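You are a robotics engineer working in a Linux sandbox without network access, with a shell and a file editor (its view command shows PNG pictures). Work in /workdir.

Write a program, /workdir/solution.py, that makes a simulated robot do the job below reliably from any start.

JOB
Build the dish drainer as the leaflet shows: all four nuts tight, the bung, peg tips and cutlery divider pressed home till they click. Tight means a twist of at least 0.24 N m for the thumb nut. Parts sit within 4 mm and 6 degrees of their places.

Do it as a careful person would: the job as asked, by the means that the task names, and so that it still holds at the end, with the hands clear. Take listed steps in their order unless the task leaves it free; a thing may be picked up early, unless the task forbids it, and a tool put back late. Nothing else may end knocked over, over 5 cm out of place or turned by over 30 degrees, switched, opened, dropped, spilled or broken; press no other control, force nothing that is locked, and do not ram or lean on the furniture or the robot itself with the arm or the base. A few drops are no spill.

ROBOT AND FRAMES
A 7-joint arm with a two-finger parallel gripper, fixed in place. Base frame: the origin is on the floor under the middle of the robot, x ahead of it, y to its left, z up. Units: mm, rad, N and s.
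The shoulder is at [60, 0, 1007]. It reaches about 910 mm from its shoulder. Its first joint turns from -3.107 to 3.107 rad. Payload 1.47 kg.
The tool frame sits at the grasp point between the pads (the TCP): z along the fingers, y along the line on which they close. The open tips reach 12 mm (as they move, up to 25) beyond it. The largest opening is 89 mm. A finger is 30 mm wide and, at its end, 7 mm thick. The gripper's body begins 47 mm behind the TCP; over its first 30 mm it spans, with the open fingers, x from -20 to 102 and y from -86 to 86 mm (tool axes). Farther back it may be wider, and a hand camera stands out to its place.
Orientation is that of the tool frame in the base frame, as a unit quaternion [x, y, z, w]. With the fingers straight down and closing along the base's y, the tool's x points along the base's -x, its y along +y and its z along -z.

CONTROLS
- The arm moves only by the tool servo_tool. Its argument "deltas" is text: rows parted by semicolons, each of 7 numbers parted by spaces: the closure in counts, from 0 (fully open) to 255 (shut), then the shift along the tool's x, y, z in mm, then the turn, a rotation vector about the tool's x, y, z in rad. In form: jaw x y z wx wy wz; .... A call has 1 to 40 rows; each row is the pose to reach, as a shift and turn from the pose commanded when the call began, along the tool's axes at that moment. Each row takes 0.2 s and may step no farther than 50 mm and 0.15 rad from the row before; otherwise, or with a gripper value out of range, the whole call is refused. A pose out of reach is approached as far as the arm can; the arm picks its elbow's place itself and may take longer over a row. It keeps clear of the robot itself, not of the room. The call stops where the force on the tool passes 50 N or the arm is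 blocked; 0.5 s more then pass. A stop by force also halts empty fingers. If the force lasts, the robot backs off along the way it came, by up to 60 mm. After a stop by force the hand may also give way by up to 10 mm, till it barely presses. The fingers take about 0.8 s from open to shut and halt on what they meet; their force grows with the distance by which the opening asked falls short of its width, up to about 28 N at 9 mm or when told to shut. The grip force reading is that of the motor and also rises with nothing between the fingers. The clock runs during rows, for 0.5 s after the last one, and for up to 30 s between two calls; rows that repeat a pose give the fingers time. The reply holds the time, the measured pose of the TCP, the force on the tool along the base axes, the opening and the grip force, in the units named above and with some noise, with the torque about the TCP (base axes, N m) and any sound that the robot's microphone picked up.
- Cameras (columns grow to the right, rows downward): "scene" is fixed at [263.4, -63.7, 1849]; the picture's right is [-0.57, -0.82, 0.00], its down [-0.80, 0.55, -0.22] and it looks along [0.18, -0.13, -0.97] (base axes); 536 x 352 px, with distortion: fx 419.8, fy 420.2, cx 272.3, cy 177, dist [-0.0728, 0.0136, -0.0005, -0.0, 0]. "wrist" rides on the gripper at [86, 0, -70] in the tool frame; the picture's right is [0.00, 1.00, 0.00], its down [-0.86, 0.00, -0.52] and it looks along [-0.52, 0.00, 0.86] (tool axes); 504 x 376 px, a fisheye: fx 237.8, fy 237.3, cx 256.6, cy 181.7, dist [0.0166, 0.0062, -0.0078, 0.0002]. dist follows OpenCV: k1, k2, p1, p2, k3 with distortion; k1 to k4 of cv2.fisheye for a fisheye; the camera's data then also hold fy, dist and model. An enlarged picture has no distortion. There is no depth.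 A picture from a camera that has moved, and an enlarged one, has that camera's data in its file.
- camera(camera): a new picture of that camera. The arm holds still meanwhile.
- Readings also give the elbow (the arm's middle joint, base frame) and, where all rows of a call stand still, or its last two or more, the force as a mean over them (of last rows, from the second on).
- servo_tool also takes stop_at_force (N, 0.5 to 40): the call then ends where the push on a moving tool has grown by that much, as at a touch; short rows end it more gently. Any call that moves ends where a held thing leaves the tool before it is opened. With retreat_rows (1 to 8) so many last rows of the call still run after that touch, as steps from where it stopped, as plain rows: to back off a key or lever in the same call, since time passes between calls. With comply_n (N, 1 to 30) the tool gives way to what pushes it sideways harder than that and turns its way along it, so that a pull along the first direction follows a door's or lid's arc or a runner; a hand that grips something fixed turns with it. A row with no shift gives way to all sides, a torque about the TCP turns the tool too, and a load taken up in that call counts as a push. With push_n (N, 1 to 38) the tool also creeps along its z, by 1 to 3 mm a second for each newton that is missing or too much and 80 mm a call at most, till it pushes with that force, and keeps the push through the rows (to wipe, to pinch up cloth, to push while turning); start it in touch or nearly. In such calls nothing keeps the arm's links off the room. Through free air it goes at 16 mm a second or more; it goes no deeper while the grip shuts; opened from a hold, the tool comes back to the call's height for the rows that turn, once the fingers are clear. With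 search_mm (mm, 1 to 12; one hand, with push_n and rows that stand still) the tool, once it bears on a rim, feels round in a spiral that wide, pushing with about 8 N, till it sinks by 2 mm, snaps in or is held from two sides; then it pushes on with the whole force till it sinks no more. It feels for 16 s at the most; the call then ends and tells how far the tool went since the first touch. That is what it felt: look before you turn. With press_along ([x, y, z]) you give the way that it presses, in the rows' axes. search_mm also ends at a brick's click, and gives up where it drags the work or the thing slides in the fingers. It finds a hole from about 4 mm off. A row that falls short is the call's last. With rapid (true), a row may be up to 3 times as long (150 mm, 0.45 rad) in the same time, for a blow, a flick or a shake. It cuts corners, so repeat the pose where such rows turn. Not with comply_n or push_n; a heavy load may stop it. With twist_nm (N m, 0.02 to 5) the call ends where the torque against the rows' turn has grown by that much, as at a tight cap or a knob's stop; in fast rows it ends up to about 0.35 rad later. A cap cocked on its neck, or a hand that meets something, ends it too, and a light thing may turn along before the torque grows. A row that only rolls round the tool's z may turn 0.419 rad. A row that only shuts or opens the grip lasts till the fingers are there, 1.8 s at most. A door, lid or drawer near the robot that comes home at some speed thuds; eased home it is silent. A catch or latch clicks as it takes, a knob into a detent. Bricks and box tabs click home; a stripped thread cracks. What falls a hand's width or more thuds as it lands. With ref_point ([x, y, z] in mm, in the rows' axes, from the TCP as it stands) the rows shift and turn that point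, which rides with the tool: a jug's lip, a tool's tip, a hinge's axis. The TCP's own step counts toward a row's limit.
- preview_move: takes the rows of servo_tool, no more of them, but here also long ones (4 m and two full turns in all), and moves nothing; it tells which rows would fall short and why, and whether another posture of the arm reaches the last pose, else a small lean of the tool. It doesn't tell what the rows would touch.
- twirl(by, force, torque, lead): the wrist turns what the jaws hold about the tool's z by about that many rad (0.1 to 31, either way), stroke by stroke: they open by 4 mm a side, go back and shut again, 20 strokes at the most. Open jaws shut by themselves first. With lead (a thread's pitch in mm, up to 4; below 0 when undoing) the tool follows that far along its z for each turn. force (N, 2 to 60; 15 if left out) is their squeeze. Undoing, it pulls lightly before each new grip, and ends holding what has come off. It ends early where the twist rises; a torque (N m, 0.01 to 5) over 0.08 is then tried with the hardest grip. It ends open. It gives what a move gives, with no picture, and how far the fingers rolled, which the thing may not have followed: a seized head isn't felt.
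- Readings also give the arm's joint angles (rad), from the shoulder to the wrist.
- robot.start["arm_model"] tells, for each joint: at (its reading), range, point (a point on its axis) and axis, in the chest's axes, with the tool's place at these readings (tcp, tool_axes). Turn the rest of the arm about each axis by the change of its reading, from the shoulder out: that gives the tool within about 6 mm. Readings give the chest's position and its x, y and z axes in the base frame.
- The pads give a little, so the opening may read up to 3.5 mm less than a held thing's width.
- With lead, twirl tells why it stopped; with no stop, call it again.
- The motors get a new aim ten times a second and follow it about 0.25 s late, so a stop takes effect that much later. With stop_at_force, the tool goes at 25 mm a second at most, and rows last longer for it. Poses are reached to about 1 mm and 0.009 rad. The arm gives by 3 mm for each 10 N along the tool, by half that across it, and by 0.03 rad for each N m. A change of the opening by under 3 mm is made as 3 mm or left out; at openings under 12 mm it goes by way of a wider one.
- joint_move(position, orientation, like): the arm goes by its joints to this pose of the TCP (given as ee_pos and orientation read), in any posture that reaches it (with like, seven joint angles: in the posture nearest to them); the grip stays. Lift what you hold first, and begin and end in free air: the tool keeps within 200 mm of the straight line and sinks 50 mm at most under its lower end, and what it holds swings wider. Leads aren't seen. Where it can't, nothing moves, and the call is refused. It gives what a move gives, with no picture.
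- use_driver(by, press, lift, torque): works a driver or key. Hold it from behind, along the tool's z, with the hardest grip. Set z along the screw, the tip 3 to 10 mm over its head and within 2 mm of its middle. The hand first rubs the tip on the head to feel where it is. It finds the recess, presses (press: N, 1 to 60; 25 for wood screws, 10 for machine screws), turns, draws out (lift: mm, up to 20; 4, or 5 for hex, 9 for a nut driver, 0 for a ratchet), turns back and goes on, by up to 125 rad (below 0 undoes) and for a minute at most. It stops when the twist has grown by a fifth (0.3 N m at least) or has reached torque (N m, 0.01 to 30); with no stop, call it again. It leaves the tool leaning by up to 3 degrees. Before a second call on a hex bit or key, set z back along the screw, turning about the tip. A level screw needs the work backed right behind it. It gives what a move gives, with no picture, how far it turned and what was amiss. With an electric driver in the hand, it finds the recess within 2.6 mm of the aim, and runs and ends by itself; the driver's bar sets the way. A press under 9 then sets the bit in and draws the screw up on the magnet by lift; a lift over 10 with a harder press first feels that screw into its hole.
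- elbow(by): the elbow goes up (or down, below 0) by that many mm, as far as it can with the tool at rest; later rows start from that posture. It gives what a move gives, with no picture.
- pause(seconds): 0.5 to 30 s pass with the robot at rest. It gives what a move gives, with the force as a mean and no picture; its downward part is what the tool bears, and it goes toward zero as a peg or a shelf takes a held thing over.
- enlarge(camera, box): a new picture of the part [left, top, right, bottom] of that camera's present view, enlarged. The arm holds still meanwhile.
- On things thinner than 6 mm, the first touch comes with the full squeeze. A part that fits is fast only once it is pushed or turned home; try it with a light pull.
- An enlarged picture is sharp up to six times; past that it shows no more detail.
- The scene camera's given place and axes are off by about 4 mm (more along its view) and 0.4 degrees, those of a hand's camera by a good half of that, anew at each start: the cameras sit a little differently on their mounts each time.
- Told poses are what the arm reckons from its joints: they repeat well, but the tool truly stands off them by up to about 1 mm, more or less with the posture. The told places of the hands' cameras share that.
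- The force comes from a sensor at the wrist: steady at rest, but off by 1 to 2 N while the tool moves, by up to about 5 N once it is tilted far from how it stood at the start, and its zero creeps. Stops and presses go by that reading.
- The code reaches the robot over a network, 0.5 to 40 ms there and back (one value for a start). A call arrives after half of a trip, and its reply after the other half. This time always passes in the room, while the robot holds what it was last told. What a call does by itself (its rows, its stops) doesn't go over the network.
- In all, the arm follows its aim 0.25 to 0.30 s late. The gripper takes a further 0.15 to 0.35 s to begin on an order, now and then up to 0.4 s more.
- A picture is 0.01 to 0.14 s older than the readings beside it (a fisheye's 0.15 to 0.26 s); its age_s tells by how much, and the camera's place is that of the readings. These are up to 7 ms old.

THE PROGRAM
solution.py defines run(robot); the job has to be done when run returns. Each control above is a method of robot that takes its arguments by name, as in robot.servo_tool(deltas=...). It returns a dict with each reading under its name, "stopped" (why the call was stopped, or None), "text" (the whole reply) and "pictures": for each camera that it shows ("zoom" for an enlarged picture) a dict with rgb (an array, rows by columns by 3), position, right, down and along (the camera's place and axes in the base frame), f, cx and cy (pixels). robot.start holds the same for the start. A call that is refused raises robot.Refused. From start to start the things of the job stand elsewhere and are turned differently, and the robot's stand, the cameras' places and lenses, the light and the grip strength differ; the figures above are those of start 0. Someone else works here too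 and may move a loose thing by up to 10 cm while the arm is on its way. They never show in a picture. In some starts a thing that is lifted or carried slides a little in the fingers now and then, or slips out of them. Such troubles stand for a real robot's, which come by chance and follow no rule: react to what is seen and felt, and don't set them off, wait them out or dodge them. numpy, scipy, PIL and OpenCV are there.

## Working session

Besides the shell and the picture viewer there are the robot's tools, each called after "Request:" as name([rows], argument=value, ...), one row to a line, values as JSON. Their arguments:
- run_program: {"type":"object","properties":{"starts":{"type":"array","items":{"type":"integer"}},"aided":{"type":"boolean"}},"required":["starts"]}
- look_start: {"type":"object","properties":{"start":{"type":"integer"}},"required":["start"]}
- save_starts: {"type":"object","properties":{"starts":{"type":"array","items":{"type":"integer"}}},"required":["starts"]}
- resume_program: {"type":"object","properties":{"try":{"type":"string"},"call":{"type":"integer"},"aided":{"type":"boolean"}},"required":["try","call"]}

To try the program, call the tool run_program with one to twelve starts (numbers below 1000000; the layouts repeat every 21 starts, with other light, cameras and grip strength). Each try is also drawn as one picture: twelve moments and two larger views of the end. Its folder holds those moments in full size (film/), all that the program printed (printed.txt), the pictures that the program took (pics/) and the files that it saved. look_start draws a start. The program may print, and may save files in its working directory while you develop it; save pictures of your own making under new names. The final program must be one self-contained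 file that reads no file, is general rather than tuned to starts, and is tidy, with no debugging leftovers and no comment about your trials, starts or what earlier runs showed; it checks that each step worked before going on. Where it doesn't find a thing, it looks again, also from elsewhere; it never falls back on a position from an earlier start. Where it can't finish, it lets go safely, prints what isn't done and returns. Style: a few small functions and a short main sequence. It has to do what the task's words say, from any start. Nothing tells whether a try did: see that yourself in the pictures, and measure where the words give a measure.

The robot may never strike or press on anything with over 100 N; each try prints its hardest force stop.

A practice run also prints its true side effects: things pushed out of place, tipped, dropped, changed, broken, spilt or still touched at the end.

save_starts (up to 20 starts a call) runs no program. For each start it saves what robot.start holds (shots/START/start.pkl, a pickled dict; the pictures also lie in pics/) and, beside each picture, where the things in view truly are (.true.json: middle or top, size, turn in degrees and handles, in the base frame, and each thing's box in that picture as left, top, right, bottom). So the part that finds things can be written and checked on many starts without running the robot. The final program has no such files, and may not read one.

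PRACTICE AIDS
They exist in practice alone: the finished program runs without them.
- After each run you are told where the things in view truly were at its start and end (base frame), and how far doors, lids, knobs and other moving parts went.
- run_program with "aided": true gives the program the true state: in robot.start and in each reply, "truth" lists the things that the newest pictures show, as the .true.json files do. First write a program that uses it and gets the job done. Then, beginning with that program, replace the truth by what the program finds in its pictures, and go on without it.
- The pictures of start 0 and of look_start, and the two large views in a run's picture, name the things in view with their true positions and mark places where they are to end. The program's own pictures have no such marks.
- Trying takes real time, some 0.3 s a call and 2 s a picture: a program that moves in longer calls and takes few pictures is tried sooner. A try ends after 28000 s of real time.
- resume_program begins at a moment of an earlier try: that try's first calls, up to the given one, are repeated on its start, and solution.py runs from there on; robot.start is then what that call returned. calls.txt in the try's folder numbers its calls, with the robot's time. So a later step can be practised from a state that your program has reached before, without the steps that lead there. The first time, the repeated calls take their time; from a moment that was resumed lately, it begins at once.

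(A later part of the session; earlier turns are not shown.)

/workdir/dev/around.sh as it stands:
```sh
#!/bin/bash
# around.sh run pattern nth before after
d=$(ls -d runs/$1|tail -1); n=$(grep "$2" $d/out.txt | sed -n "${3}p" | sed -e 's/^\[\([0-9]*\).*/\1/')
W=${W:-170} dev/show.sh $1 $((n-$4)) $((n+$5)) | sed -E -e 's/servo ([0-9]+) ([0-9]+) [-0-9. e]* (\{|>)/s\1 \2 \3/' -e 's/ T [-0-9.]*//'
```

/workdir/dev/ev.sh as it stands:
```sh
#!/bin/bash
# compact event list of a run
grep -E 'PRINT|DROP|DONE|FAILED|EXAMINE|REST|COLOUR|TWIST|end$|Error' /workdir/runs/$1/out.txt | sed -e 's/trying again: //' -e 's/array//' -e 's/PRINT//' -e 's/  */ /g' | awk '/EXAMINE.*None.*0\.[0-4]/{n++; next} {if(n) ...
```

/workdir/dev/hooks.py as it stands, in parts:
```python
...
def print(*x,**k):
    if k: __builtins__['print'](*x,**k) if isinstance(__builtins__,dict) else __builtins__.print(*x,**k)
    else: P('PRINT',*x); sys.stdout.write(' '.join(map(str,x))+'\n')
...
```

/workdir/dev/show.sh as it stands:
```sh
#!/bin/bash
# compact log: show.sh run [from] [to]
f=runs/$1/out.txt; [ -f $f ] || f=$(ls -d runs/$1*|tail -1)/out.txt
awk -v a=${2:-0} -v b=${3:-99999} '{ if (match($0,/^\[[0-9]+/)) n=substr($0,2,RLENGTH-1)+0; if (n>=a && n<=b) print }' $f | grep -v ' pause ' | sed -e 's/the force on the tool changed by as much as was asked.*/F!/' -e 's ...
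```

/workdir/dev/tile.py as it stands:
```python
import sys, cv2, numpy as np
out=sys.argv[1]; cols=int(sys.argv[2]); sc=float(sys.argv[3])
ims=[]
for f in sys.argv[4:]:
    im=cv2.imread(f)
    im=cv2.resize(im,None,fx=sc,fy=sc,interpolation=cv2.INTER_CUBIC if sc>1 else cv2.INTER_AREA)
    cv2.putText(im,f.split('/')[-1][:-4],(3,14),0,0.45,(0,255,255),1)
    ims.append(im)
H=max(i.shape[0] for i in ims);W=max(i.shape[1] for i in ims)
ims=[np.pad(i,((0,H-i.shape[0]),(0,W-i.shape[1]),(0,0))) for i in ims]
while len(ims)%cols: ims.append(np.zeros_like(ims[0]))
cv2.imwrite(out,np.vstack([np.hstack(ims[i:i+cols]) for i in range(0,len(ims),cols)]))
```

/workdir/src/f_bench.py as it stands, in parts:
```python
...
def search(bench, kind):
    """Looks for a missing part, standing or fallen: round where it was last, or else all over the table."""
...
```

View /tmp/a.png

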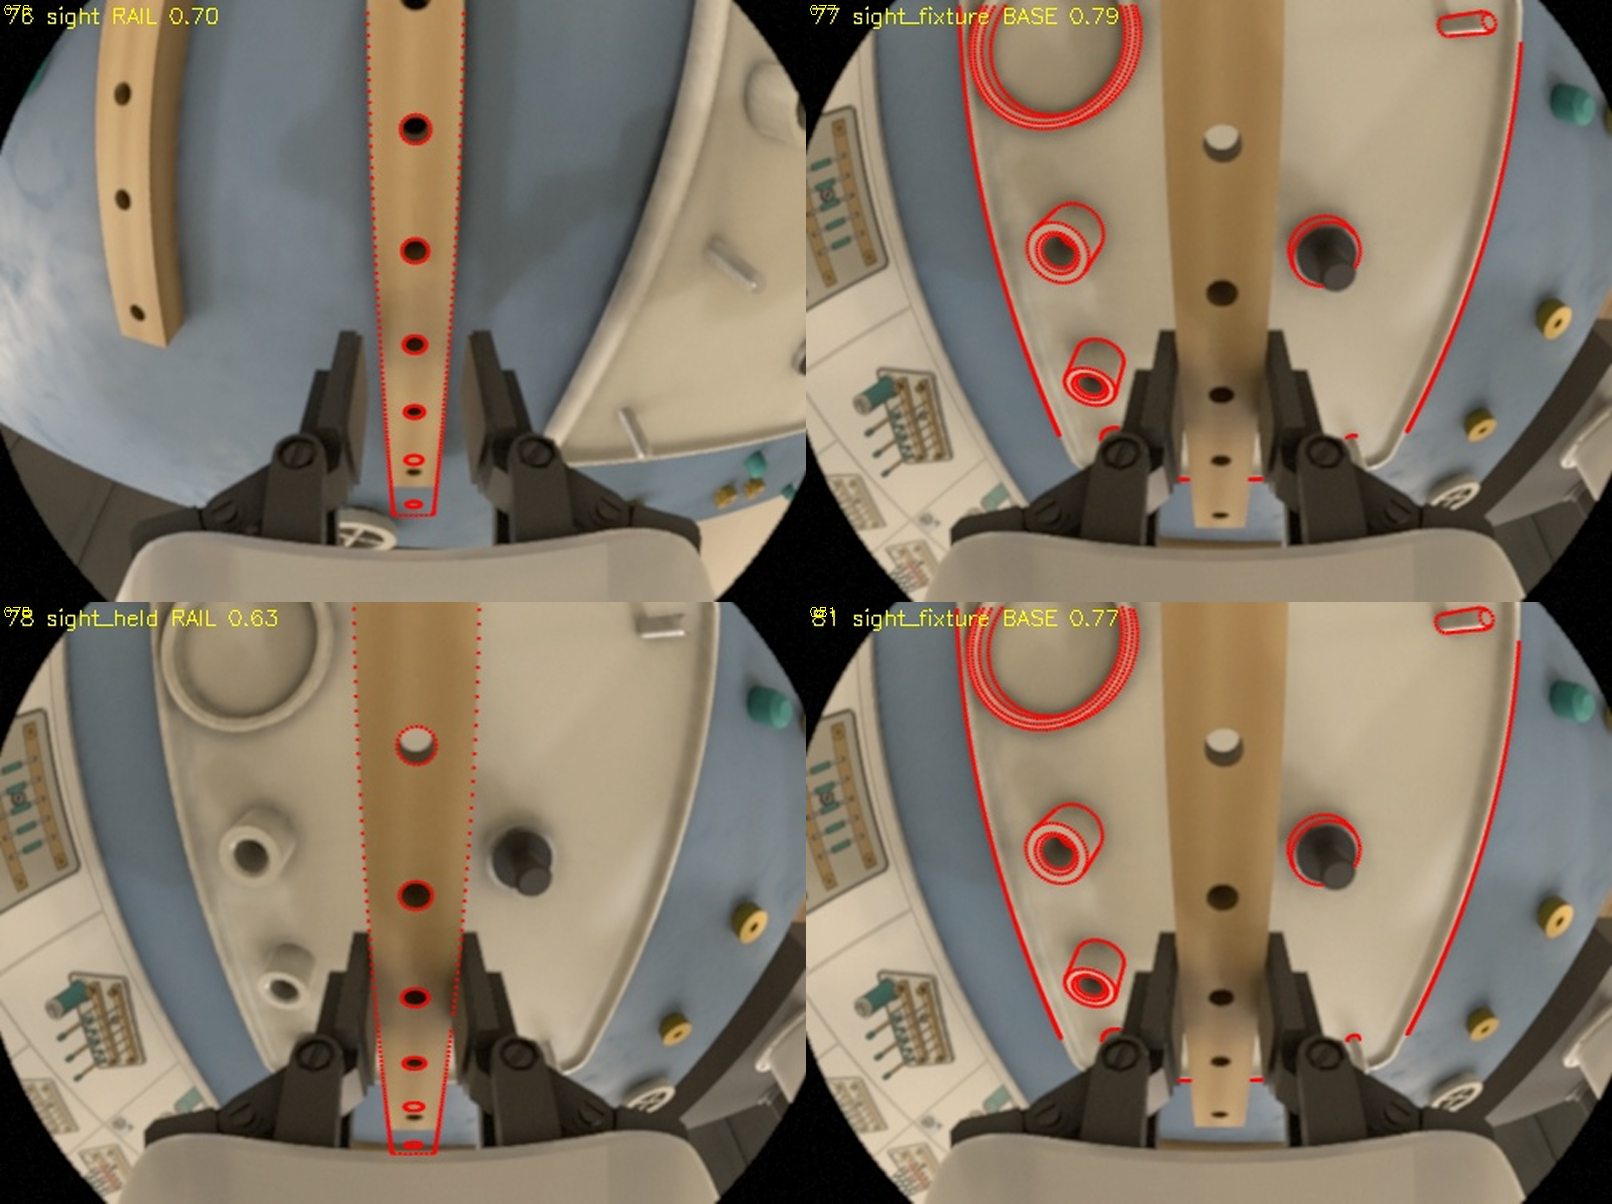

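```bash
cd /workdir; grep -E 'stock|chose rail|sight RAIL' runs/027_start42/out.txt | head -12 | cut -c1-170; echo; grep -E 'stock|chose rail|sight RAIL|sight_held RAIL' runs/027_start59/out.txt | head -22 | cut -c1-170
```

```text
[13 20]    stock gone [] lack [] [1, 2, 3, 4] 8.1s
[32 71]    stock gone [] lack [] [9] 3.2s
[50 108]    stock gone [('rail', [522.0, 47.0])] lack [] [65, 66] 6.8s
[53 121]    stock gone [] lack [] [67] 2.8s
[78 152]    chose rail [485.  40. 740.] polar [427.27  -0.1    0.     0.  ] at [ 0.  0. 28.] 0.2s
[82 157]    stock gone [] lack [] [75] 0.4s
[82 157]    chose rail [486.  40. 740.] polar [427.99  -0.11  -0.     0.  ] at [ 0.  0. 28.] 0.2s
[85 160]    fit sight RAIL [76] 0.70 at [486.18  39.83 740.2 ] d [ 0.08 -0.32  0.  ] [-0.   -0.    0.01] 0.1s
[140 227]    chose rail [486.  40. 740.] polar [428.03  -0.11   0.     0.  ] at [ 0.  0. 28.] 0.2s
[144 231]    stock gone [] lack [] [99] 0.4s
[144 231]    chose rail [487.  40. 740.] polar [428.61  -0.11  -0.     0.  ] at [ 0.  0. 28.] 0.3s
[147 234]    fit sight RAIL [100] 0.70 at [486.87  39.57 740.2 ] d [ 0.1  -0.02  0.  ] [-0.   -0.    0.03] 0.1s

[13 18]    stock gone [] lack ['nut'] [1, 2, 3, 4] 6.6s
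[33 69]    stock gone [] lack ['nut'] [9] 0.2s
[48 101]    stock gone [] lack ['nut'] [65] 0.2s
[80 138]    chose rail [380.  99. 740.] polar [335.17   0.26  -0.    -0.  ] at [ 0.  0. 28.] 0.2s
[84 142]    stock gone [] lack ['nut'] [77] 1.1s
[84 142]    chose rail [422.   9. 740.] polar [361.88   0.03   0.     0.  ] at [ 0.  0. 28.] 0.2s
[87 147]    fit sight RAIL [78] 0.50 at [431.63   9.59 740.1 ] d [9.85 0.84 0.  ] [0.   0.   0.01] 0.1s
[96 153]    chose rail [381.  94. 740.] polar [334.82   0.24  -0.     0.  ] at [ 0.  0. 28.] 0.1s
[99 171]    stock gone [] lack ['nut'] [113] 1.2s
[99 171]    chose rail [381.  95. 740.] polar [334.86   0.24  -0.     0.  ] at [ 0.  0. 28.] 0.1s
[102 175]    fit sight RAIL [114] 0.96 at [381.33  94.75 740.1 ] d [0.08 0.23 0.  ] [-0.   -0.    0.02] 0.1s
[108 182]    chose rail [330.  19. 758.] polar [272.36   0.04   0.    -0.15] at [ 3. 17.  5.] 0.1s
[112 185]    stock gone [] lack ['nut'] [115] 1.5s
[112 185]    chose rail [330.  19. 758.] polar [272.36   0.04   0.    -0.15] at [ 3. 17.  5.] 0.1s
[115 189]    fit sight RAIL [116] 0.77 at [330.95  22.36 756.34] d [ 1.33  3.14 -1.27] [-7.98  0.22  1.68] 0.1s
[121 196]    fit sight_held RAIL [117] 0.52 at [330.07  22.03 779.88] d [ 0.03 -0.17  0.12] [-0.08 -1.36 -0.04] 0.1s
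[121 196]    fit sight_held RAIL [118] 0.52 at [330.17  22.46 784.8 ] d [0.13 0.25 5.03] [-0.14 -0.64 -0.29] 0.0s
[121 196]    fit sight_held RAIL [119] 0.51 at [329.54  22.41 784.58] d [-0.5   0.21  4.81] [-0.06 -0.98 -0.96] 0.3s
[125 202]    fit sight_held RAIL [120] 0.43 at [380.77  94.32 805.38] d [-0.23 -0.19  0.1 ] [ 0.15  0.05 -0.39] 0.1s
[125 202]    fit sight_held RAIL [121] 0.50 at [380.97  94.65 811.18] d [-0.03  0.14  5.9 ] [-0.13  0.14 -1.05] 0.0s
[125 202]    fit sight_held RAIL [122] 0.51 at [380.43  94.59 820.55] d [-0.57  0.08 15.27] [-0.11  1.57  4.45] 0.3s
[137 215]    stock gone [('rail', [381.0, 95.0])] lack ['rail'] [123, 124] 3.2s
```

```bash
cd /workdir; python3 dev/tile.py /tmp/a.png 3 1.1 runs/027_start42/fits/009.jpg runs/027_start42/fits/065.jpg runs/027_start42/fits/066.jpg runs/027_start59/fits/077.jpg runs/027_start59/fits/078.jpg runs/027_start59/fits/111.jpg; grep -E '^\[(3[0-9]|4[0-9]|5[0-3]) ' runs/027_start42/out.txt | grep -v -E 'fit crossed|fit any_poses| pause ' | cut -c1-150 | head -40
```

```text
[30 70]    servo 20 148 200 -174 -0.906 0.168 -0.0724 2.28  > 283.9 -35.4 891.9 F 0.1 -0.2 0.1 T -0.01 w 36.8 J-0.4,-0.7,0.2,2.8,0.2,1.2,-0.1
[32 71]    stock gone [] lack [] [9] 3.2s
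[32 71]    chose bung [274. -30. 740.] polar [215.09   0.12   0.    -0.15] at [-1.  0. 37.] 0.7s
[33 76]    servo 5 148 0.781 -1.14 89.8 -0.0013 -0.0012 0.0026  > 272.6 -31.1 802.5 F -0.1 -0.2 0.0 T -0.01 w 36.8 J-0.4,-0.5,0.3,3.0,0.2,0.8,-0.1
[35 77]    fit sight BUNG [10] 0.06 at [266.83 -28.14 740.2 ] d [-7.16  1.98 -0.  ] [-0.  0. -0.] 0.1s
[36 79]    servo 3 148 -3.1 -1.34 -87.7 0 -0 0  > 281.6 -32.0 890.0 F -0.1 -0.4 -0.2 T -0.01 w 36.8 J-0.4,-0.7,0.2,2.8,0.2,1.2,-0.0
[37 80]    servo 4 0 33.4 99.5 -25.4 0.0187 0.148 0.271  > 292.1 -138.5 910.3 F -0.1 -0.2 0.1 T 0.0 w 88.8 J-0.6,-0.7,0.1,2.8,0.1,1.0,-0.1
[41 83]    servo 8 0 -79.4 -191 0.06 -0 0 -0.787  > 320.6 67.1 909.9 F -0.2 -0.2 -0.1 T 0.0 w 88.8 J-0.1,-0.7,0.4,2.8,0.3,1.1,-0.2
[44 84]    EXAMINE bung [274. -30.] None 17.9s ('0.00', [63, 64])
[44 84] PRINT trying again: the bung is not as it was
[45 104]    servo 7 0 -55 187 -130 0.0004 0.0018 0.716  > 314.9 -127.9 1040.5 F 0.0 0.0 0.0 T 0.0 w 88.8 J-0.6,-0.7,0.1,2.4,0.0,1.4,-0.1
[48 107]    servo 7 0 -57.6 -172 0.108 -0.0006 -0.0001 -0.647  > 340.0 52.4 1040.2 F -0.3 -0.2 0.0 T 0.0 w 88.8 J-0.2,-0.7,0.3,2.4,0.2,1.4,-0.2
[50 108]    stock gone [('rail', [522.0, 47.0])] lack [] [65, 66] 6.8s
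[50 108]    chose bung [338. -31. 740.] polar [280.06   1.46   0.     0.  ] at [ 0. -0. 35.] 0.7s
[51 120]    servo 16 148 -16.9 81.2 150 0.001 -0.001 1.75  > 338.7 -30.9 889.6 F -0.1 -0.1 0.1 T -0.01 w 37.2 J-0.5,-0.6,0.4,2.8,0.3,1.0,1.2
[53 121]    stock gone [] lack [] [67] 2.8s
[53 121]    chose bung [339. -32. 740.] polar [280.44   1.46   0.     0.  ] at [ 0. -0. 35.] 0.7s
```

View /tmp/a.png

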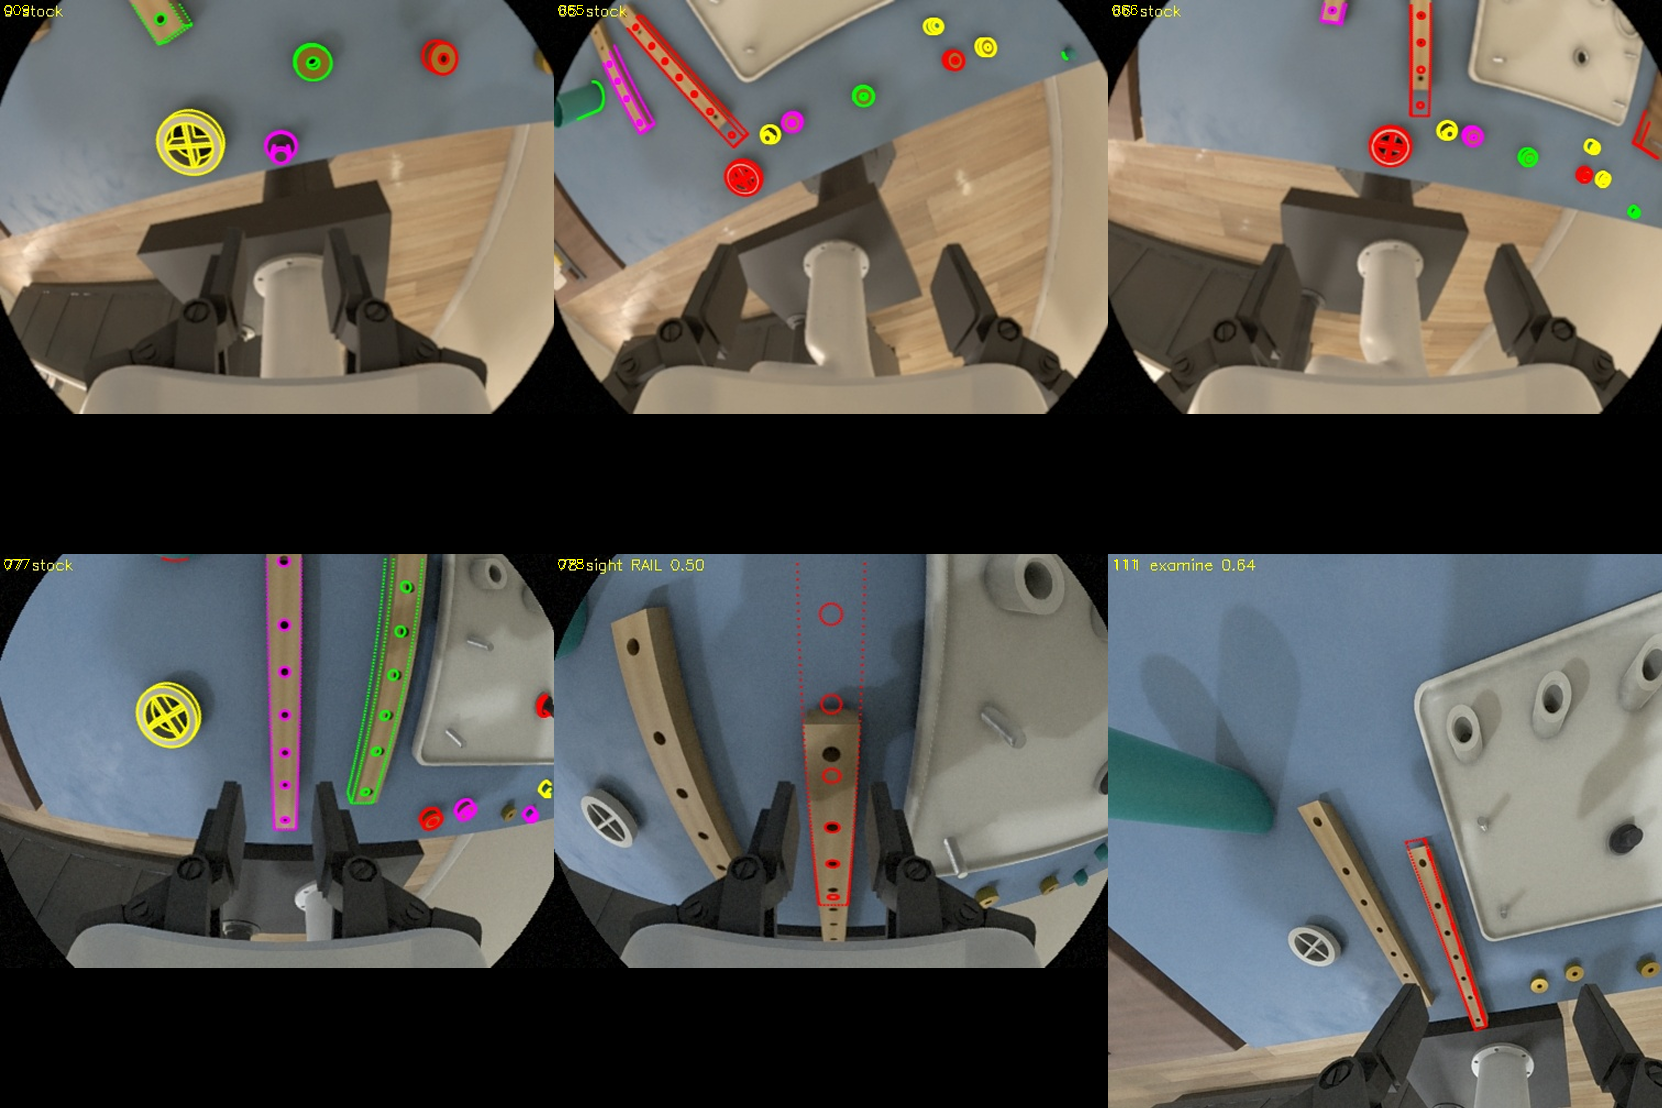

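```bash
cd /workdir; dev/around.sh 027_start46 'cup slipped' 1 6 42 | grep -v -E 'fit (crossed|any_poses)' | cut -c1-190; grep -E '^\[74[3-8] ' runs/027_start46/out.txt | cut -c1-420
```

```text
[703 1043]    fit sight CUP [230] 0.94 at [ 56.87 452.12 739.9 ] d [-0.21  0.18 -0.  ] [-0.  0.  0.] 0.1s
[704 1044]    s1 46 > 57.3 452.5 866.1 F -0.5 0.1 0.5 w 73.2
[705 1046]    s8 46 {'stop_at_force': 8} > 56.1 451.9 829.1 F -0.3 -0.3 0.4 w 73.2
[706 1048]    s1 255 > 56.6 452.0 829.4 F -0.4 0.0 0.7 w 55.6
[707 1049]    s3 255 > 56.8 452.3 853.5 F -0.2 -0.3 -0.1 w 55.6
[708 1052]    s12 255 > 58.2 451.8 1009.7 F 0.0 0.0 -0.3 w 34.8 heard: thud stopped in row 12: the held thing left the tool; the commanded po
[709 1053] PRINT trying again: the cup slipped out of the fingers
[709 1053]    chose cup [ 57. 452. 740.] polar [452.13   0.01   0.    -0.  ] at [-0.  0. 90.] 0.8s
[710 1056]    s4 46 > 56.2 451.8 896.4 F -0.1 0.0 0.3 w 72.4
[711 1056]    elbow {'by': 200} > 56.5 452.0 896.7 F -0.3 -0.2 0.5 w 72.8 out of reach, approached as far as the arm can: row 1
[713 1058]    stock gone [('cup', [57.0, 452.0])] lack ['cup'] [231] 0.1s
[714 1060]    s6 0 > 111.0 336.9 1039.2 F -0.3 0.0 0.5 w 88.4
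[717 1062]    s4 0 > 5.3 335.7 1039.5 F -0.3 -0.3 0.3 w 88.8
[719 1063]    stock gone [] lack ['cup'] [232, 233] 1.6s
[719 1063] PRINT trying again: no cup is to be seen
[720 1068]    s9 0 > 73.7 640.4 1050.5 F 0.0 -0.2 1.0 w 88.8
[721 1069]    elbow {'by': 200} > 73.2 640.0 1050.0 F -0.3 -0.3 0.6 w 88.4 out of reach, approached as far as the arm can: row 1
[724 1072]    s10 0 > 412.1 535.3 1049.7 F -0.2 -0.2 0.1 w 88.8
[727 1076]    s10 0 > 643.0 267.5 1049.5 F 0.2 -0.1 0.1 w 88.4
[730 1080]    s10 0 > 695.0 -82.3 1049.1 F -0.2 0.0 0.2 w 88.8
[733 1084]    s10 0 > 554.4 -407.4 1049.4 F -0.2 -0.2 0.3 w 88.4
[736 1088]    s10 0 > 261.9 -607.0 1049.9 F -0.2 -0.3 0.4 w 88.8
[738 1089]    stock gone [] lack ['cup'] [234, 235, 236, 237, 238, 239] 5.2s
[739 1104]    servo 40 0 -1e+03 -283 -417 1.23 -0.0016 -2.25  > 190.4 507.5 933.2 F -0.2 -0.3 0.3 w 88.4
[740 1107]    s9 0 > -69.7 483.0 909.7 F 0.1 -0.2 0.4 w 88.8
[741 1108]    elbow {'by': 200} > -69.4 483.3 909.8 F -0.1 -0.2 0.3 w 88.8 out of reach, approached as far as the arm can: row 1
[745 1112]    s5 0 > -200.3 427.5 909.3 F -0.3 -1.0 0.2 w 88.8 out of reach, approached as far as the arm can: row 4 (row 4: t
[746 1113] PRINT trying again: the arm did not get to its goal
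[747 1115]    s6 0 > -180.5 397.7 1033.8 F 0.0 -0.1 0.3 w 88.8 out of reach, approached as far as the arm can: row 5 (
[748 1116] PRINT trying again: the arm did not get to its goal
[749 1116]    s2 0 > -180.3 397.9 1033.7 F -0.3 -0.1 0.3 w 88.4 out of reach, approached as far as the arm can: ro
[750 1118] PRINT trying again: the arm did not get to its goal
[751 1118]    s2 0 > -180.3 397.9 1033.7 F -0.2 -0.2 0.4 w 88.4 out of reach, approached as far as the arm can: ro
[745 1112]    servo 5 0 -20 -149 -10.4 0.142 0 -0.267  > -200.3 427.5 909.3 F -0.3 -1.0 0.2 T -0.06 w 88.8 J3.1,-0.1,-1.0,2.5,-0.3,0.2,0.2 out of reach, approached as far as the arm can: row 4 (row 4: the arm would meet the robot's body; short by 9.0 mm and 0.017 rad)
[746 1113]    pause {'seconds': 0.5} > -199.0 428.2 909.9 F 0.0 -0.2 0.4 T -0.04 w 88.8 J3.1,-0.1,-1.0,2.5,-0.3,0.2,0.2
[746 1113] PRINT trying again: the arm did not get to its goal
[747 1115]    servo 6 0 31.9 0.629 -143 0.0046 -0.501 -0.0012  > -180.5 397.7 1033.8 F 0.0 -0.1 0.3 T -0.02 w 88.8 J3.0,-0.1,-0.8,2.0,-0.1,1.2,0.1 out of reach, approached as far as the arm can: row 5 (row 5: the arm would meet the robot's body; short by 17.0 mm and 0.052 rad)
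[748 1116]    pause {'seconds': 0.5} > -180.3 397.9 1033.7 F -0.3 -0.2 0.2 T -0.02 w 88.4 J3.0,-0.1,-0.8,2.0,-0.1,1.2,0.1
[748 1116] PRINT trying again: the arm did not get to its goal
```

```bash
cd /workdir; dev/around.sh 027_start57 'cup slipped' 1 4 2 | cut -c1-190; echo; dev/around.sh 027_start56 'rail slipped' 1 8 17 | grep -v -E 'fit (crossed|any_poses)' | cut -c1-190
```

```text
[708 1052]    s1 255 > 596.1 324.6 830.3 F -0.2 -0.4 0.8 w 55.1
[709 1053]    s3 255 > 596.1 324.7 854.1 F -0.4 -0.7 0.1 w 55.1
[710 1056]    s12 255 > 596.9 324.9 1009.9 F -0.3 -0.6 -0.3 w 55.1
[711 1058]    s15 255 > 661.1 135.9 1010.4 F -0.8 -0.5 1.0 w 18.8 heard: thud stopped in row 6: the held thing left the tool;
[712 1059] PRINT trying again: the cup slipped out of the fingers
[713 1061]    s6 0 > 562.6 55.3 1039.7 F -1.1 -1.1 0.9 w 88.8

[113 185]    s5 163 > 261.8 384.2 792.1 F -0.3 0.1 0.4 w 31.5
[115 186]    fit sight RAIL [83] 0.96 at [262.17 384.31 739.8 ] d [ 0.39 -0.3   0.  ] [0.   0.   0.01] 0.1s
[116 187]    s1 163 > 261.8 384.2 788.2 F -0.3 0.1 0.2 w 31.5
[117 189]    s4 163 {'stop_at_force': 8} > 262.0 384.5 768.6 F -0.1 0.1 0.3 w 31.5
[118 190]    s1 255 > 262.1 384.4 768.3 F 0.0 0.1 0.1 w 23.9
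[119 191]    s4 255 > 262.0 384.2 792.5 F -0.2 0.1 -0.8 w 23.9
[120 193]    s9 255 > 261.8 384.1 850.0 F -0.1 0.1 0.2 w 0.0 stopped in row 5: the held thing left the tool; the commanded pose is now the 
[121 194] PRINT trying again: the rail slipped out of the fingers
[121 194]    chose rail [262. 384. 740.] polar [434.24   0.28  -0.    -0.  ] at [ 0.  0. 28.] 0.1s
[122 195]    s1 255 > 261.5 383.1 890.1 F -0.1 0.0 0.0 w 0.0
[123 196]    s2 163 > 262.5 384.2 890.0 F -0.2 0.1 0.0 w 31.9
[125 197]    stock gone [] lack [] [84] 0.3s
[125 197]    chose rail [271. 376. 740.] polar [392.04   0.24  -0.     0.  ] at [-40.   0.  28.] 0.1s
[126 199]    s6 163 > 244.0 345.8 792.8 F -0.1 0.2 0.2 w 31.9
[128 200]    fit sight RAIL [85] 0.96 at [271.26 375.83 739.8 ] d [ 0.6  -0.16  0.  ] [-0.  0.  0.] 0.1s
[129 201]    s1 163 > 244.9 346.0 787.4 F 0.0 0.0 0.3 w 31.9
[130 202]    s4 163 {'stop_at_force': 8} > 245.0 346.5 784.5 F -0.4 -0.3 1.3 w 31.9 stopped in row 3: F!
[130 202] PRINT trying again: the fingers met something on their way to the rail
[130 202] PRINT trying again: the rail is out of reach or hemmed in
[131 203]    s3 163 > 245.3 345.3 889.9 F 0.1 0.0 0.2 w 31.9
[132 205]    s6 0 > 259.7 247.9 1039.2 F -0.3 0.3 0.2 w 88.8
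[135 207]    s4 0 > 169.8 299.7 1039.8 F 0.0 0.2 0.2 w 88.8
[137 208]    stock gone [] lack [] [86, 87] 1.7s
[137 208] PRINT trying again: the rail is out of reach or hemmed in
[138 212]    s4 0 > 259.7 249.2 1039.7 F -0.3 0.3 0.2 w 88.8
```

```bash
cd /workdir; python3 dev/tile.py /tmp/a.png 3 1.1 runs/027_start56/fits/084.jpg runs/027_start56/fits/085.jpg runs/027_start56/fits/086.jpg runs/027_start57/fits/279.jpg runs/027_start57/fits/280.jpg runs/027_start46/fits/231.jpg
```

```text
(no output)
```

View /tmp/a.png

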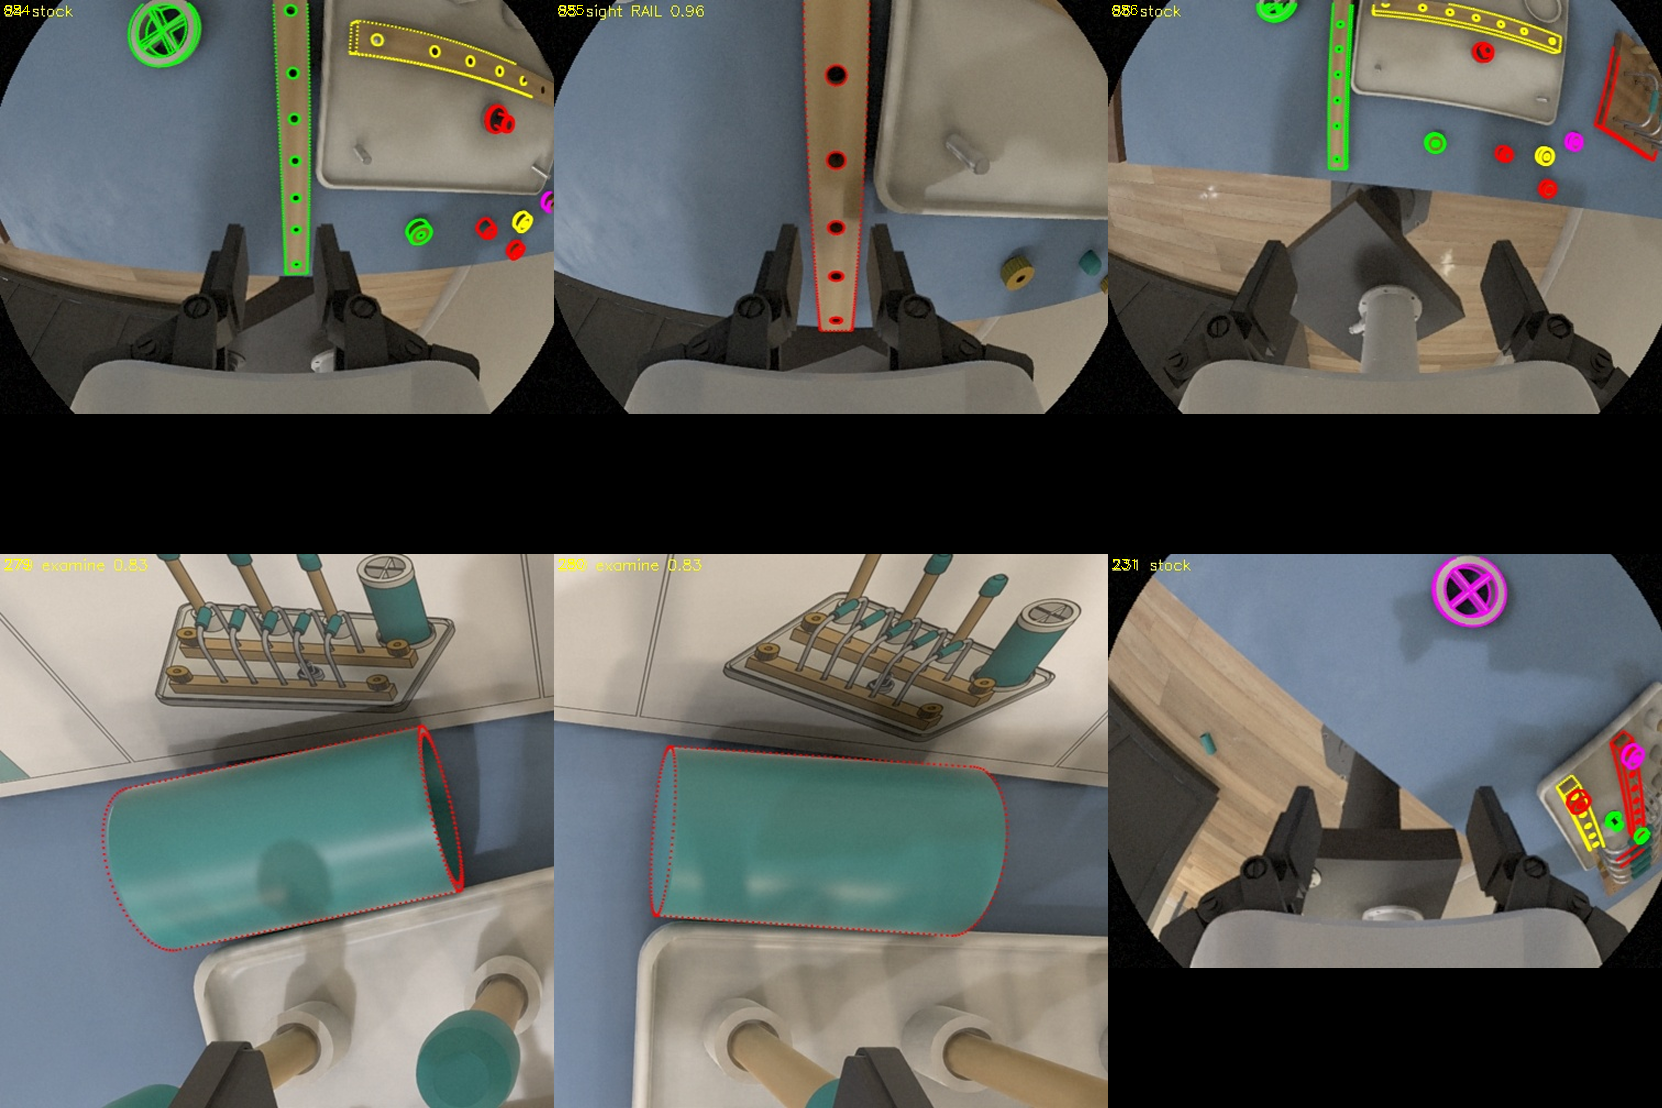

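```bash
cd /workdir; dev/ev.sh 027_start54 | sed -n 6,48p; grep -E 'chose tip' runs/027_start54/out.txt | sed -n 3,16p | cut -c1-130; echo; for s in 50 52 55 60; do echo "== $s"; dev/ev.sh 027_start$s | grep -v TWIST; done
```

```text
[413 615] the hoop has moved in the fingers
[605 878] the tip slipped out of the fingers
[619 891] COLOUR tip 0.65 of 144
[619 891] EXAMINE tip [710. 145.] (([703.2, 136.1, 772.6]), 'lean 91', True) 12.9s ('0.80', [197, 198])
[631 924] REST 34.3 [226. 629. 750.] lean 90 polar [661.96 0.08 -0. 0.32]
[640 941] the tip does not go in as it is held
[662 965] COLOUR tip 0.83 of 144
[662 965] EXAMINE tip [228. 635.] (([225.6, 627.4, 750.4]), 'lean 90', True) 12.6s ('0.85', [263, 264])
[662 965] the tip is not as it was
[675 995] REST 34.5 [226. 629. 750.] lean 90 polar [659.83 0.08 0. 0.46]
[683 1008] the tip does not go in as it is held
[705 1031] COLOUR tip 0.89 of 144
[705 1031] EXAMINE tip [228. 635.] (([225.5, 628.8, 750.4]), 'lean 90', True) 12.8s ('0.83', [329, 330])
[705 1031] the tip is not as it was
[718 1062] REST 33.9 [226. 629. 750.] lean 90 polar [660.37 0.08 0. 0.44]
[726 1075] the tip does not go in as it is held
[749 1100] COLOUR tip 0.90 of 144
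[749 1100] EXAMINE tip [228. 636.] (([225.2, 628.4, 750.5]), 'lean 90', True) 13.4s ('0.83', [395, 396])
[749 1100] the tip is not as it was
[763 1132] REST 33.1 [226. 629. 750.] lean 90 polar [662.19 0.07 0. 0.31]
[771 1145] the tip does not go in as it is held
[795 1171] COLOUR tip 0.92 of 144
[795 1171] EXAMINE tip [227. 636.] (([224.5, 628.7, 750.4]), 'lean 88', True) 13.4s ('0.81', [461, 462])
[795 1171] the tip is not as it was
[809 1203] REST 34.0 [226. 629. 750.] lean 90 polar [660.79 0.08 0. 0.43]
[817 1216] the tip does not go in as it is held
[841 1241] COLOUR tip 0.81 of 144
[841 1241] EXAMINE tip [227. 636.] (([225. , 628.2, 750.4]), 'lean 90', True) 12.9s ('0.85', [527, 528])
[841 1241] the tip is not as it was
[854 1271] REST 33.8 [226. 629. 750.] lean 90 polar [659.99 0.08 0. 0.46]
[863 1285] the tip does not go in as it is held
[887 1310] COLOUR tip 0.85 of 144
[887 1310] EXAMINE tip [228. 636.] (([224.9, 628.4, 750.4]), 'lean 89', True) 13.5s ('0.80', [593, 594])
[887 1310] the tip is not as it was
[900 1341] REST 33.7 [226. 629. 750.] lean 90 polar [659.98 0.08 0. 0.44]
[903 1347] the tip slipped out of the fingers
[920 1363] COLOUR tip 0.83 of 144
[920 1363] EXAMINE tip [332. 800.] (([339.6, 826.6, 752.2]), 'lean 100', True) 12.4s ('0.79', [654, 655])
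[1076 1584] end
[619 891]    chose tip [703. 136. 773.] polar [663.41  -1.06   0.     0.3 ] at [-3. 19. 12.] 3.6s
[622 910]    chose tip [703. 136. 773.] polar [663.41  -1.06   0.     0.3 ] at [-3. 19. 12.] 3.5s
[647 948]    chose tip [229. 637. 740.] polar [659.33   0.    -0.    -0.  ] at [-0.  0. 28.] 1.3s
[650 953]    chose tip [228. 635. 740.] polar [656.46   0.    -0.     0.  ] at [-0.  0. 28.] 1.3s
[662 965]    chose tip [226. 627. 750.] polar [658.75   0.07  -0.     0.45] at [-1. 20. 10.] 1.9s
[665 982]    chose tip [226. 627. 750.] polar [658.75   0.07  -0.     0.45] at [-1. 20. 10.] 1.9s
[690 1014]    chose tip [229. 639. 740.] polar [660.48   0.    -0.    -0.  ] at [-0.  0. 28.] 1.2s
[693 1019]    chose tip [228. 635. 740.] polar [657.15   0.     0.     0.  ] at [-0.  0. 28.] 1.2s
[705 1031]    chose tip [226. 629. 750.] polar [660.04   0.08  -0.     0.45] at [-1. 20. 10.] 2.1s
[708 1049]    chose tip [226. 629. 750.] polar [660.04   0.08  -0.     0.45] at [-1. 20. 10.] 2.4s
[734 1082]    chose tip [228. 638. 740.] polar [660.19   0.     0.    -0.  ] at [-0.  0. 28.] 1.3s
[737 1088]    chose tip [228. 636. 740.] polar [657.31   0.    -0.     0.  ] at [-0.  0. 28.] 1.4s
[749 1100]    chose tip [225. 628. 751.] polar [662.08   0.07  -0.     0.3 ] at [-1. 19. 12.] 2.2s
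[752 1118]    chose tip [225. 628. 751.] polar [662.08   0.07  -0.     0.3 ] at [-1. 19. 12.] 1.9s

== 50
[43 79] COLOUR bung 0.89 of 182
[43 79] EXAMINE bung [ 246. -487.] (([ 239. , -480.7, 739.9]), 'lean 0', False) 18.8s ('0.84', [63, 64])
[43 79] the bung is not as it was
[58 112] COLOUR bung 0.88 of 182
[58 112] EXAMINE bung [ 246. -487.] (([ 239.1, -480.8, 739.9]), 'lean 0', False) 17.7s ('0.81', [119, 120])
[58 112] the bung is not as it was
[95 173] the fingers met something on their way to the rail
[340 533] the nut slipped out of the fingers
[781 1128] end
== 52
[27 57] the bung is out of reach or hemmed in
[34 66] the bung is out of reach or hemmed in
   (5 None)
[80 177] no bung is to be seen
[150 288] the rail did not go in
   (1 None)
[224 388] the nut is not as it was
[254 447] the nut did not go in
[843 1273] end
== 55
[621 893] the fingers missed the tip
[740 1047] end
== 60
[720 1010] end
```

```bash
cd /workdir; dev/around.sh 027_start50 'fingers met' 1 6 8 | cut -c1-170; echo; dev/around.sh 027_start55 'fingers missed' 1 6 10 | cut -c1-170; echo;  dev/around.sh 027_start60 'looking again' 1 4 1 | cut -c1-270; grep -h 'sight RAIL' runs/02[27]*/out.txt | awk '{print $7}' | sort | tr '\n' ' '
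```

```text
[89 166]    stock gone [] lack [] [129] 1.3s
[89 166]    chose rail [422.   5. 740.] polar [362.11   0.01  -0.     0.  ] at [ 0.  0. 28.] 0.2s
[90 169]    s7 163 > 421.5 4.5 792.3 F 0.0 -0.2 -0.5 w 31.9
[92 170]    fit sight RAIL [130] 0.96 at [422.02   4.81 739.9 ] d [-0.06 -0.11  0.  ] [ 0. -0. -0.] 0.1s
[93 171]    s1 163 > 421.9 4.9 787.3 F -0.4 0.2 0.1 w 31.9
[94 172]    s1 163 > 422.0 4.9 787.4 F -0.3 0.3 0.2 w 31.9
[95 173]    s4 163 {'stop_at_force': 8} > 422.6 4.6 774.9 F -0.7 0.0 2.0 w 31.9 stopped in row 4: F!
[95 173] PRINT trying again: the fingers met something on their way to the rail
[95 173]    chose rail [530.  55. 740.] polar [473.67   0.03   0.     0.  ] at [ 0.  0. 28.] 0.3s
[96 175]    s3 163 > 422.0 4.4 890.0 F -0.3 -0.2 -0.2 w 31.9
[97 176]    s4 163 > 530.7 54.6 889.7 F -0.5 -0.2 -0.2 w 31.9
[99 177]    stock gone [] lack [] [131] 1.2s
[99 177]    chose rail [532.  55. 740.] polar [475.43   0.03   0.     0.  ] at [ 0.  0. 28.] 0.3s
[100 180]    s5 163 > 532.7 54.7 793.3 F -0.1 0.3 0.6 w 31.9
[102 182]    fit sight RAIL [132] 0.96 at [532.2   54.94 739.9 ] d [-0.05  0.07 -0.  ] [ 0.   -0.    0.03] 0.1s
[103 182]    s1 163 > 531.9 54.7 787.3 F -0.4 -0.1 -0.1 w 31.9

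[616 886]    fit sight TIP [144] 0.85 at [788.51 209.47 740.5 ] d [ 0.11 -0.22  0.  ] [ 0. -0.  0.] 0.1s
[617 887]    s1 148 > 789.9 210.6 794.1 F 0.0 -0.1 0.1 w 37.4
[618 888]    s1 148 > 790.5 209.1 794.0 F 0.0 0.0 0.1 w 37.4
[619 890]    s5 148 {'stop_at_force': 8} > 790.2 209.2 771.8 F -0.1 -0.1 0.2 w 37.4
[620 891]    s1 255 > 790.0 209.2 770.9 F -0.2 -0.1 0.1 w 0.0
[621 893]    s1 148 > 790.0 209.2 770.9 F -0.3 -0.1 0.2 w 36.8
[621 893] PRINT trying again: the fingers missed the tip
[621 893]    chose tip [789. 209. 741.] polar [759.87   0.02   0.     0.3 ] at [ 2.  0. 31.] 1.0s
[622 895]    s4 148 > 790.4 209.2 910.7 F -0.2 -0.1 0.8 w 36.8
[623 896]    s2 148 > 790.5 209.9 893.8 F -0.3 -0.1 0.1 w 36.8
[625 897]    stock gone [('tip', [789.0, 209.0])] lack [] [145] 0.2s
[625 897]    chose tip [892.  94. 741.] polar [834.03   0.11   0.     0.6 ] at [-4.  0. 32.] 0.7s
[626 899]    s1 148 > 790.5 209.8 910.6 F -0.3 -0.1 0.5 w 36.8
[627 902]    s8 148 > 888.5 94.6 799.9 F -0.7 -0.7 0.2 w 36.8
[629 903]    fit sight TIP [146] 0.86 at [891.93  93.81 740.5 ] d [-0.32 -0.47  0.  ] [-0. -0.  0.] 0.1s
[630 904]    s1 148 > 888.3 93.7 794.9 F -0.7 -0.5 0.5 w 36.8
[631 905]    s5 148 {'stop_at_force': 8} > 888.6 93.8 771.3 F -0.4 -0.3 0.7 w 36.8

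[1 5]    s20 0 > 358.8 -375.7 1116.5 F 0.0 0.1 0.5 w 88.8
0.32 0.38 0.38 0.50 0.70 0.70 0.70 0.70 0.70 0.77 0.90 0.91 0.92 0.93 0.94 0.94 0.94 0.94 0.95 0.95 0.95 0.95 0.95 0.95 0.95 0.95 0.95 0.95 0.95 0.95 0.95 0.95 0.95 0.95 0.95 0.96 0.96 0.96 0.96 0.96 0.96 0.96 0.96 0.96 0.96 0.96 0.96 0.96 0.96 0.96 0.96 0.96 0.96 0.96 0.96 0.96 0.96 0.96 
```

```bash
cd /workdir; python3 - <<'E'
import re,glob,collections,numpy as np
D=collections.defaultdict(list)
for f in glob.glob('runs/02[127]_*/out.txt'):
    L=[l for l in open(f) if 'fit sight_held' in l]
    for i in range(0,len(L)-2,3):
        best=None
        for k,l in enumerate(L[i:i+3]):
            m=re.search(r'sight_held (\S+) \[\d+\] (\S+) at \[.*?\] d \[(.*?)\] \[(.*?)\]',l)
            s=float(m[2])-0.04*k
            if best is None or s>best[0]: best=(s,m[1],np.array(m[3].split(),float),np.array(m[4].split(),float))
        D[best[1]].append((best[2][2],np.hypot(*best[2][:2]),np.abs(best[3][:2]).max()))
for k,v in D.items():
    v=np.array(v); print(k,len(v),'dz',np.sort(v[:,0])[:6].round(1),'dxy',np.sort(v[:,1])[-4:].round(1),'tilt',np.sort(v[:,2])[-5:].round(1))
E
grep -l refused runs/02*/out.txt; grep -c 'fit sight_fixture.* 0\.[0-4]' runs/02[27]*/out.txt | tr '\n' ' '; head -3 runs/027_start60/out.txt | cut -c1-330; grep -h 'get to its goal' runs/027_start6*/printed.txt;  grep -B4 'looking again' runs/027_start62/out.txt | cut -c1-330
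```

```text
BUNG 24 dz [-0.5 -0.5 -0.3 -0.2 -0.2 -0.1] dxy [0.7 0.7 0.7 0.8] tilt [0.8 1.  1.1 1.3 6.9]
RAIL 85 dz [-0.6 -0.5 -0.5 -0.3 -0.3 -0.3] dxy [0.6 0.6 1.  1.4] tilt [1.  1.2 1.3 1.4 1.8]
NUT 86 dz [-2.3 -2.3 -1.5 -1.1 -0.5 -0.5] dxy [0.8 1.3 1.8 2.3] tilt [0.6 0.6 0.7 0.8 1.6]
HOOP 105 dz [-14.6 -14.4  -8.   -5.   -2.1  -0.3] dxy [ 6.   7.3 12.3 12.5] tilt [3.3 3.8 4.3 6.8 8. ]
PEG 57 dz [-0.4 -0.3 -0.2 -0.2 -0.2 -0.2] dxy [1.4 1.4 1.4 1.4] tilt [0.7 0.7 0.7 0.7 0.9]
TIP 70 dz [-0.3 -0.3 -0.3 -0.2 -0.2 -0.2] dxy [0.7 0.7 0.8 1. ] tilt [0.4 0.4 0.4 0.4 0.4]
CUP 17 dz [-0.8 -0.5 -0.5 -0.5 -0.4 -0.3] dxy [0.6 0.9 0.9 1. ] tilt [0.2 0.2 0.3 0.3 0.6]
DIVIDER 34 dz [-0.4 -0.2 -0.1 -0.1 -0.1 -0.1] dxy [0.4 0.4 0.5 1.2] tilt [0.2 0.3 0.3 0.3 0.3]
runs/022_start1/out.txt:33 runs/022_start10/out.txt:0 runs/022_start11/out.txt:33 runs/022_start16/out.txt:28 runs/022_start17/out.txt:41 runs/022_start19/out.txt:29 runs/022_start2/out.txt:29 runs/022_start20/out.txt:7 runs/022_start3/out.txt:28 runs/022_start5/out.txt:29 runs/022_start7/out.txt:34 runs/022_start9/out.txt:28 runs/027_start42/out.txt:17 runs/027_start46/out.txt:29 runs/027_start48/out.txt:30 runs/027_start50/out.txt:28 runs/027_start52/out.txt:30 runs/027_start54/out.txt:29 runs/027_start55/out.txt:28 runs/027_start56/out.txt:2 runs/027_start57/out.txt:27 runs/027_start59/out.txt:6 runs/027_start60/out.txt:28 runs/027_start62/out.txt:28 [1 5]    servo 20 0 82.1 -234 -114 0.558 0.27 -2.19  > 358.8 -375.7 1116.5 F 0.0 0.1 0.5 T 0.03 w 88.8 J-1.5,-0.4,0.5,2.2,0.3,0.9,-0.2
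[2 6]    pause {'seconds': 0.5} > 358.7 -375.9 1116.5 F 0.1 0.0 0.5 T 0.03 w 88.8 J-1.5,-0.4,0.5,2.2,0.3,0.9,-0.2
[4 8]    servo 9 0 -98.9 -309 -54.1 0.335 -0.0006 -0.614  > 530.9 -95.4 1117.3 F 0.3 0.6 0.6 T -0.01 w 88.8 J-1.1,-0.5,0.7,2.1,0.5,0.9,-0.4
looking again: the arm did not get to its goal
[7 12]    servo 9 0 -99 -309 -54.4 0.336 0.0003 -0.614  > 481.0 230.4 1117.9 F 0.2 -0.4 0.0 T 0.05 w 88.8 J2.6,0.6,-2.3,2.1,0.6,1.0,-0.4
[8 13]    pause {'seconds': 0.5} > 481.3 229.9 1117.9 F 0.3 -0.5 -0.1 T 0.05 w 88.8 J2.6,0.6,-2.3,2.1,0.6,1.0,-0.4
[10 15]    servo 10 0 -99.1 -309 -54.1 0.336 0.0003 -0.614  > 309.2 409.5 1118.3 F 0.2 -0.1 0.0 T 0.05 w 88.8 J3.0,0.6,-2.3,2.1,0.7,1.0,-0.5 out of reach, approached as far as the arm can: row 7 (row 7: the arm would meet the robot's body; short by 11.0 mm and 0.017 rad)
[11 16]    pause {'seconds': 0.5} > 309.9 409.0 1118.0 F 0.3 -0.1 -0.1 T 0.06 w 88.8 J3.0,0.6,-2.3,2.1,0.7,1.0,-0.5
[11 16] PRINT looking again: the arm did not get to its goal
```

```bash
cd /workdir; python3 dev/tile.py /tmp/a.png 2 1.5 runs/027_start50/fits/130.jpg runs/027_start50/fits/131.jpg; grep -E '^\[9[45] ' runs/027_start50/out.txt | cut -c1-400; sed -n 95p runs/027_start50/calls.txt | cut -c1-300; ls runs/027_start54
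```

```text
[94 172]    servo 1 163 -0 -0 0 0 -0 0.0087  > 422.0 4.9 787.4 F -0.3 0.3 0.2 T 0.01 w 31.9 J0.0,0.0,-0.0,2.6,-0.0,0.5,0.0
[95 173]    servo 4 163 -0 -0 19.5 -0 0 -0 {'stop_at_force': 8} > 422.6 4.6 774.9 F -0.7 0.0 2.0 T 0.01 w 31.9 J0.0,0.1,-0.0,2.6,0.0,0.4,0.0 stopped in row 4: the force on the tool changed by as much as was asked; the commanded pose now lies on the row's line, as far along as the tool got
[95 173] PRINT trying again: the fingers met something on their way to the rail
[95 173]    chose rail [530.  55. 740.] polar [473.67   0.03   0.     0.  ] at [ 0.  0. 28.] 0.3s
95 173.4 s servo_tool
calls.txt
film
film.png
fits
out.txt
pics
printed.txt
solution.py
state_1007.pkl
state_1033.pkl
state_124.pkl
state_184.pkl
state_247.pkl
state_305.pkl
state_32.pkl
state_366.pkl
state_393.pkl
state_427.pkl
state_455.pkl
state_483.pkl
state_510.pkl
state_536.pkl
state_563.pkl
state_589.pkl
state_61.pkl
state_948.pkl
state_978.pkl
state_99.pkl
```

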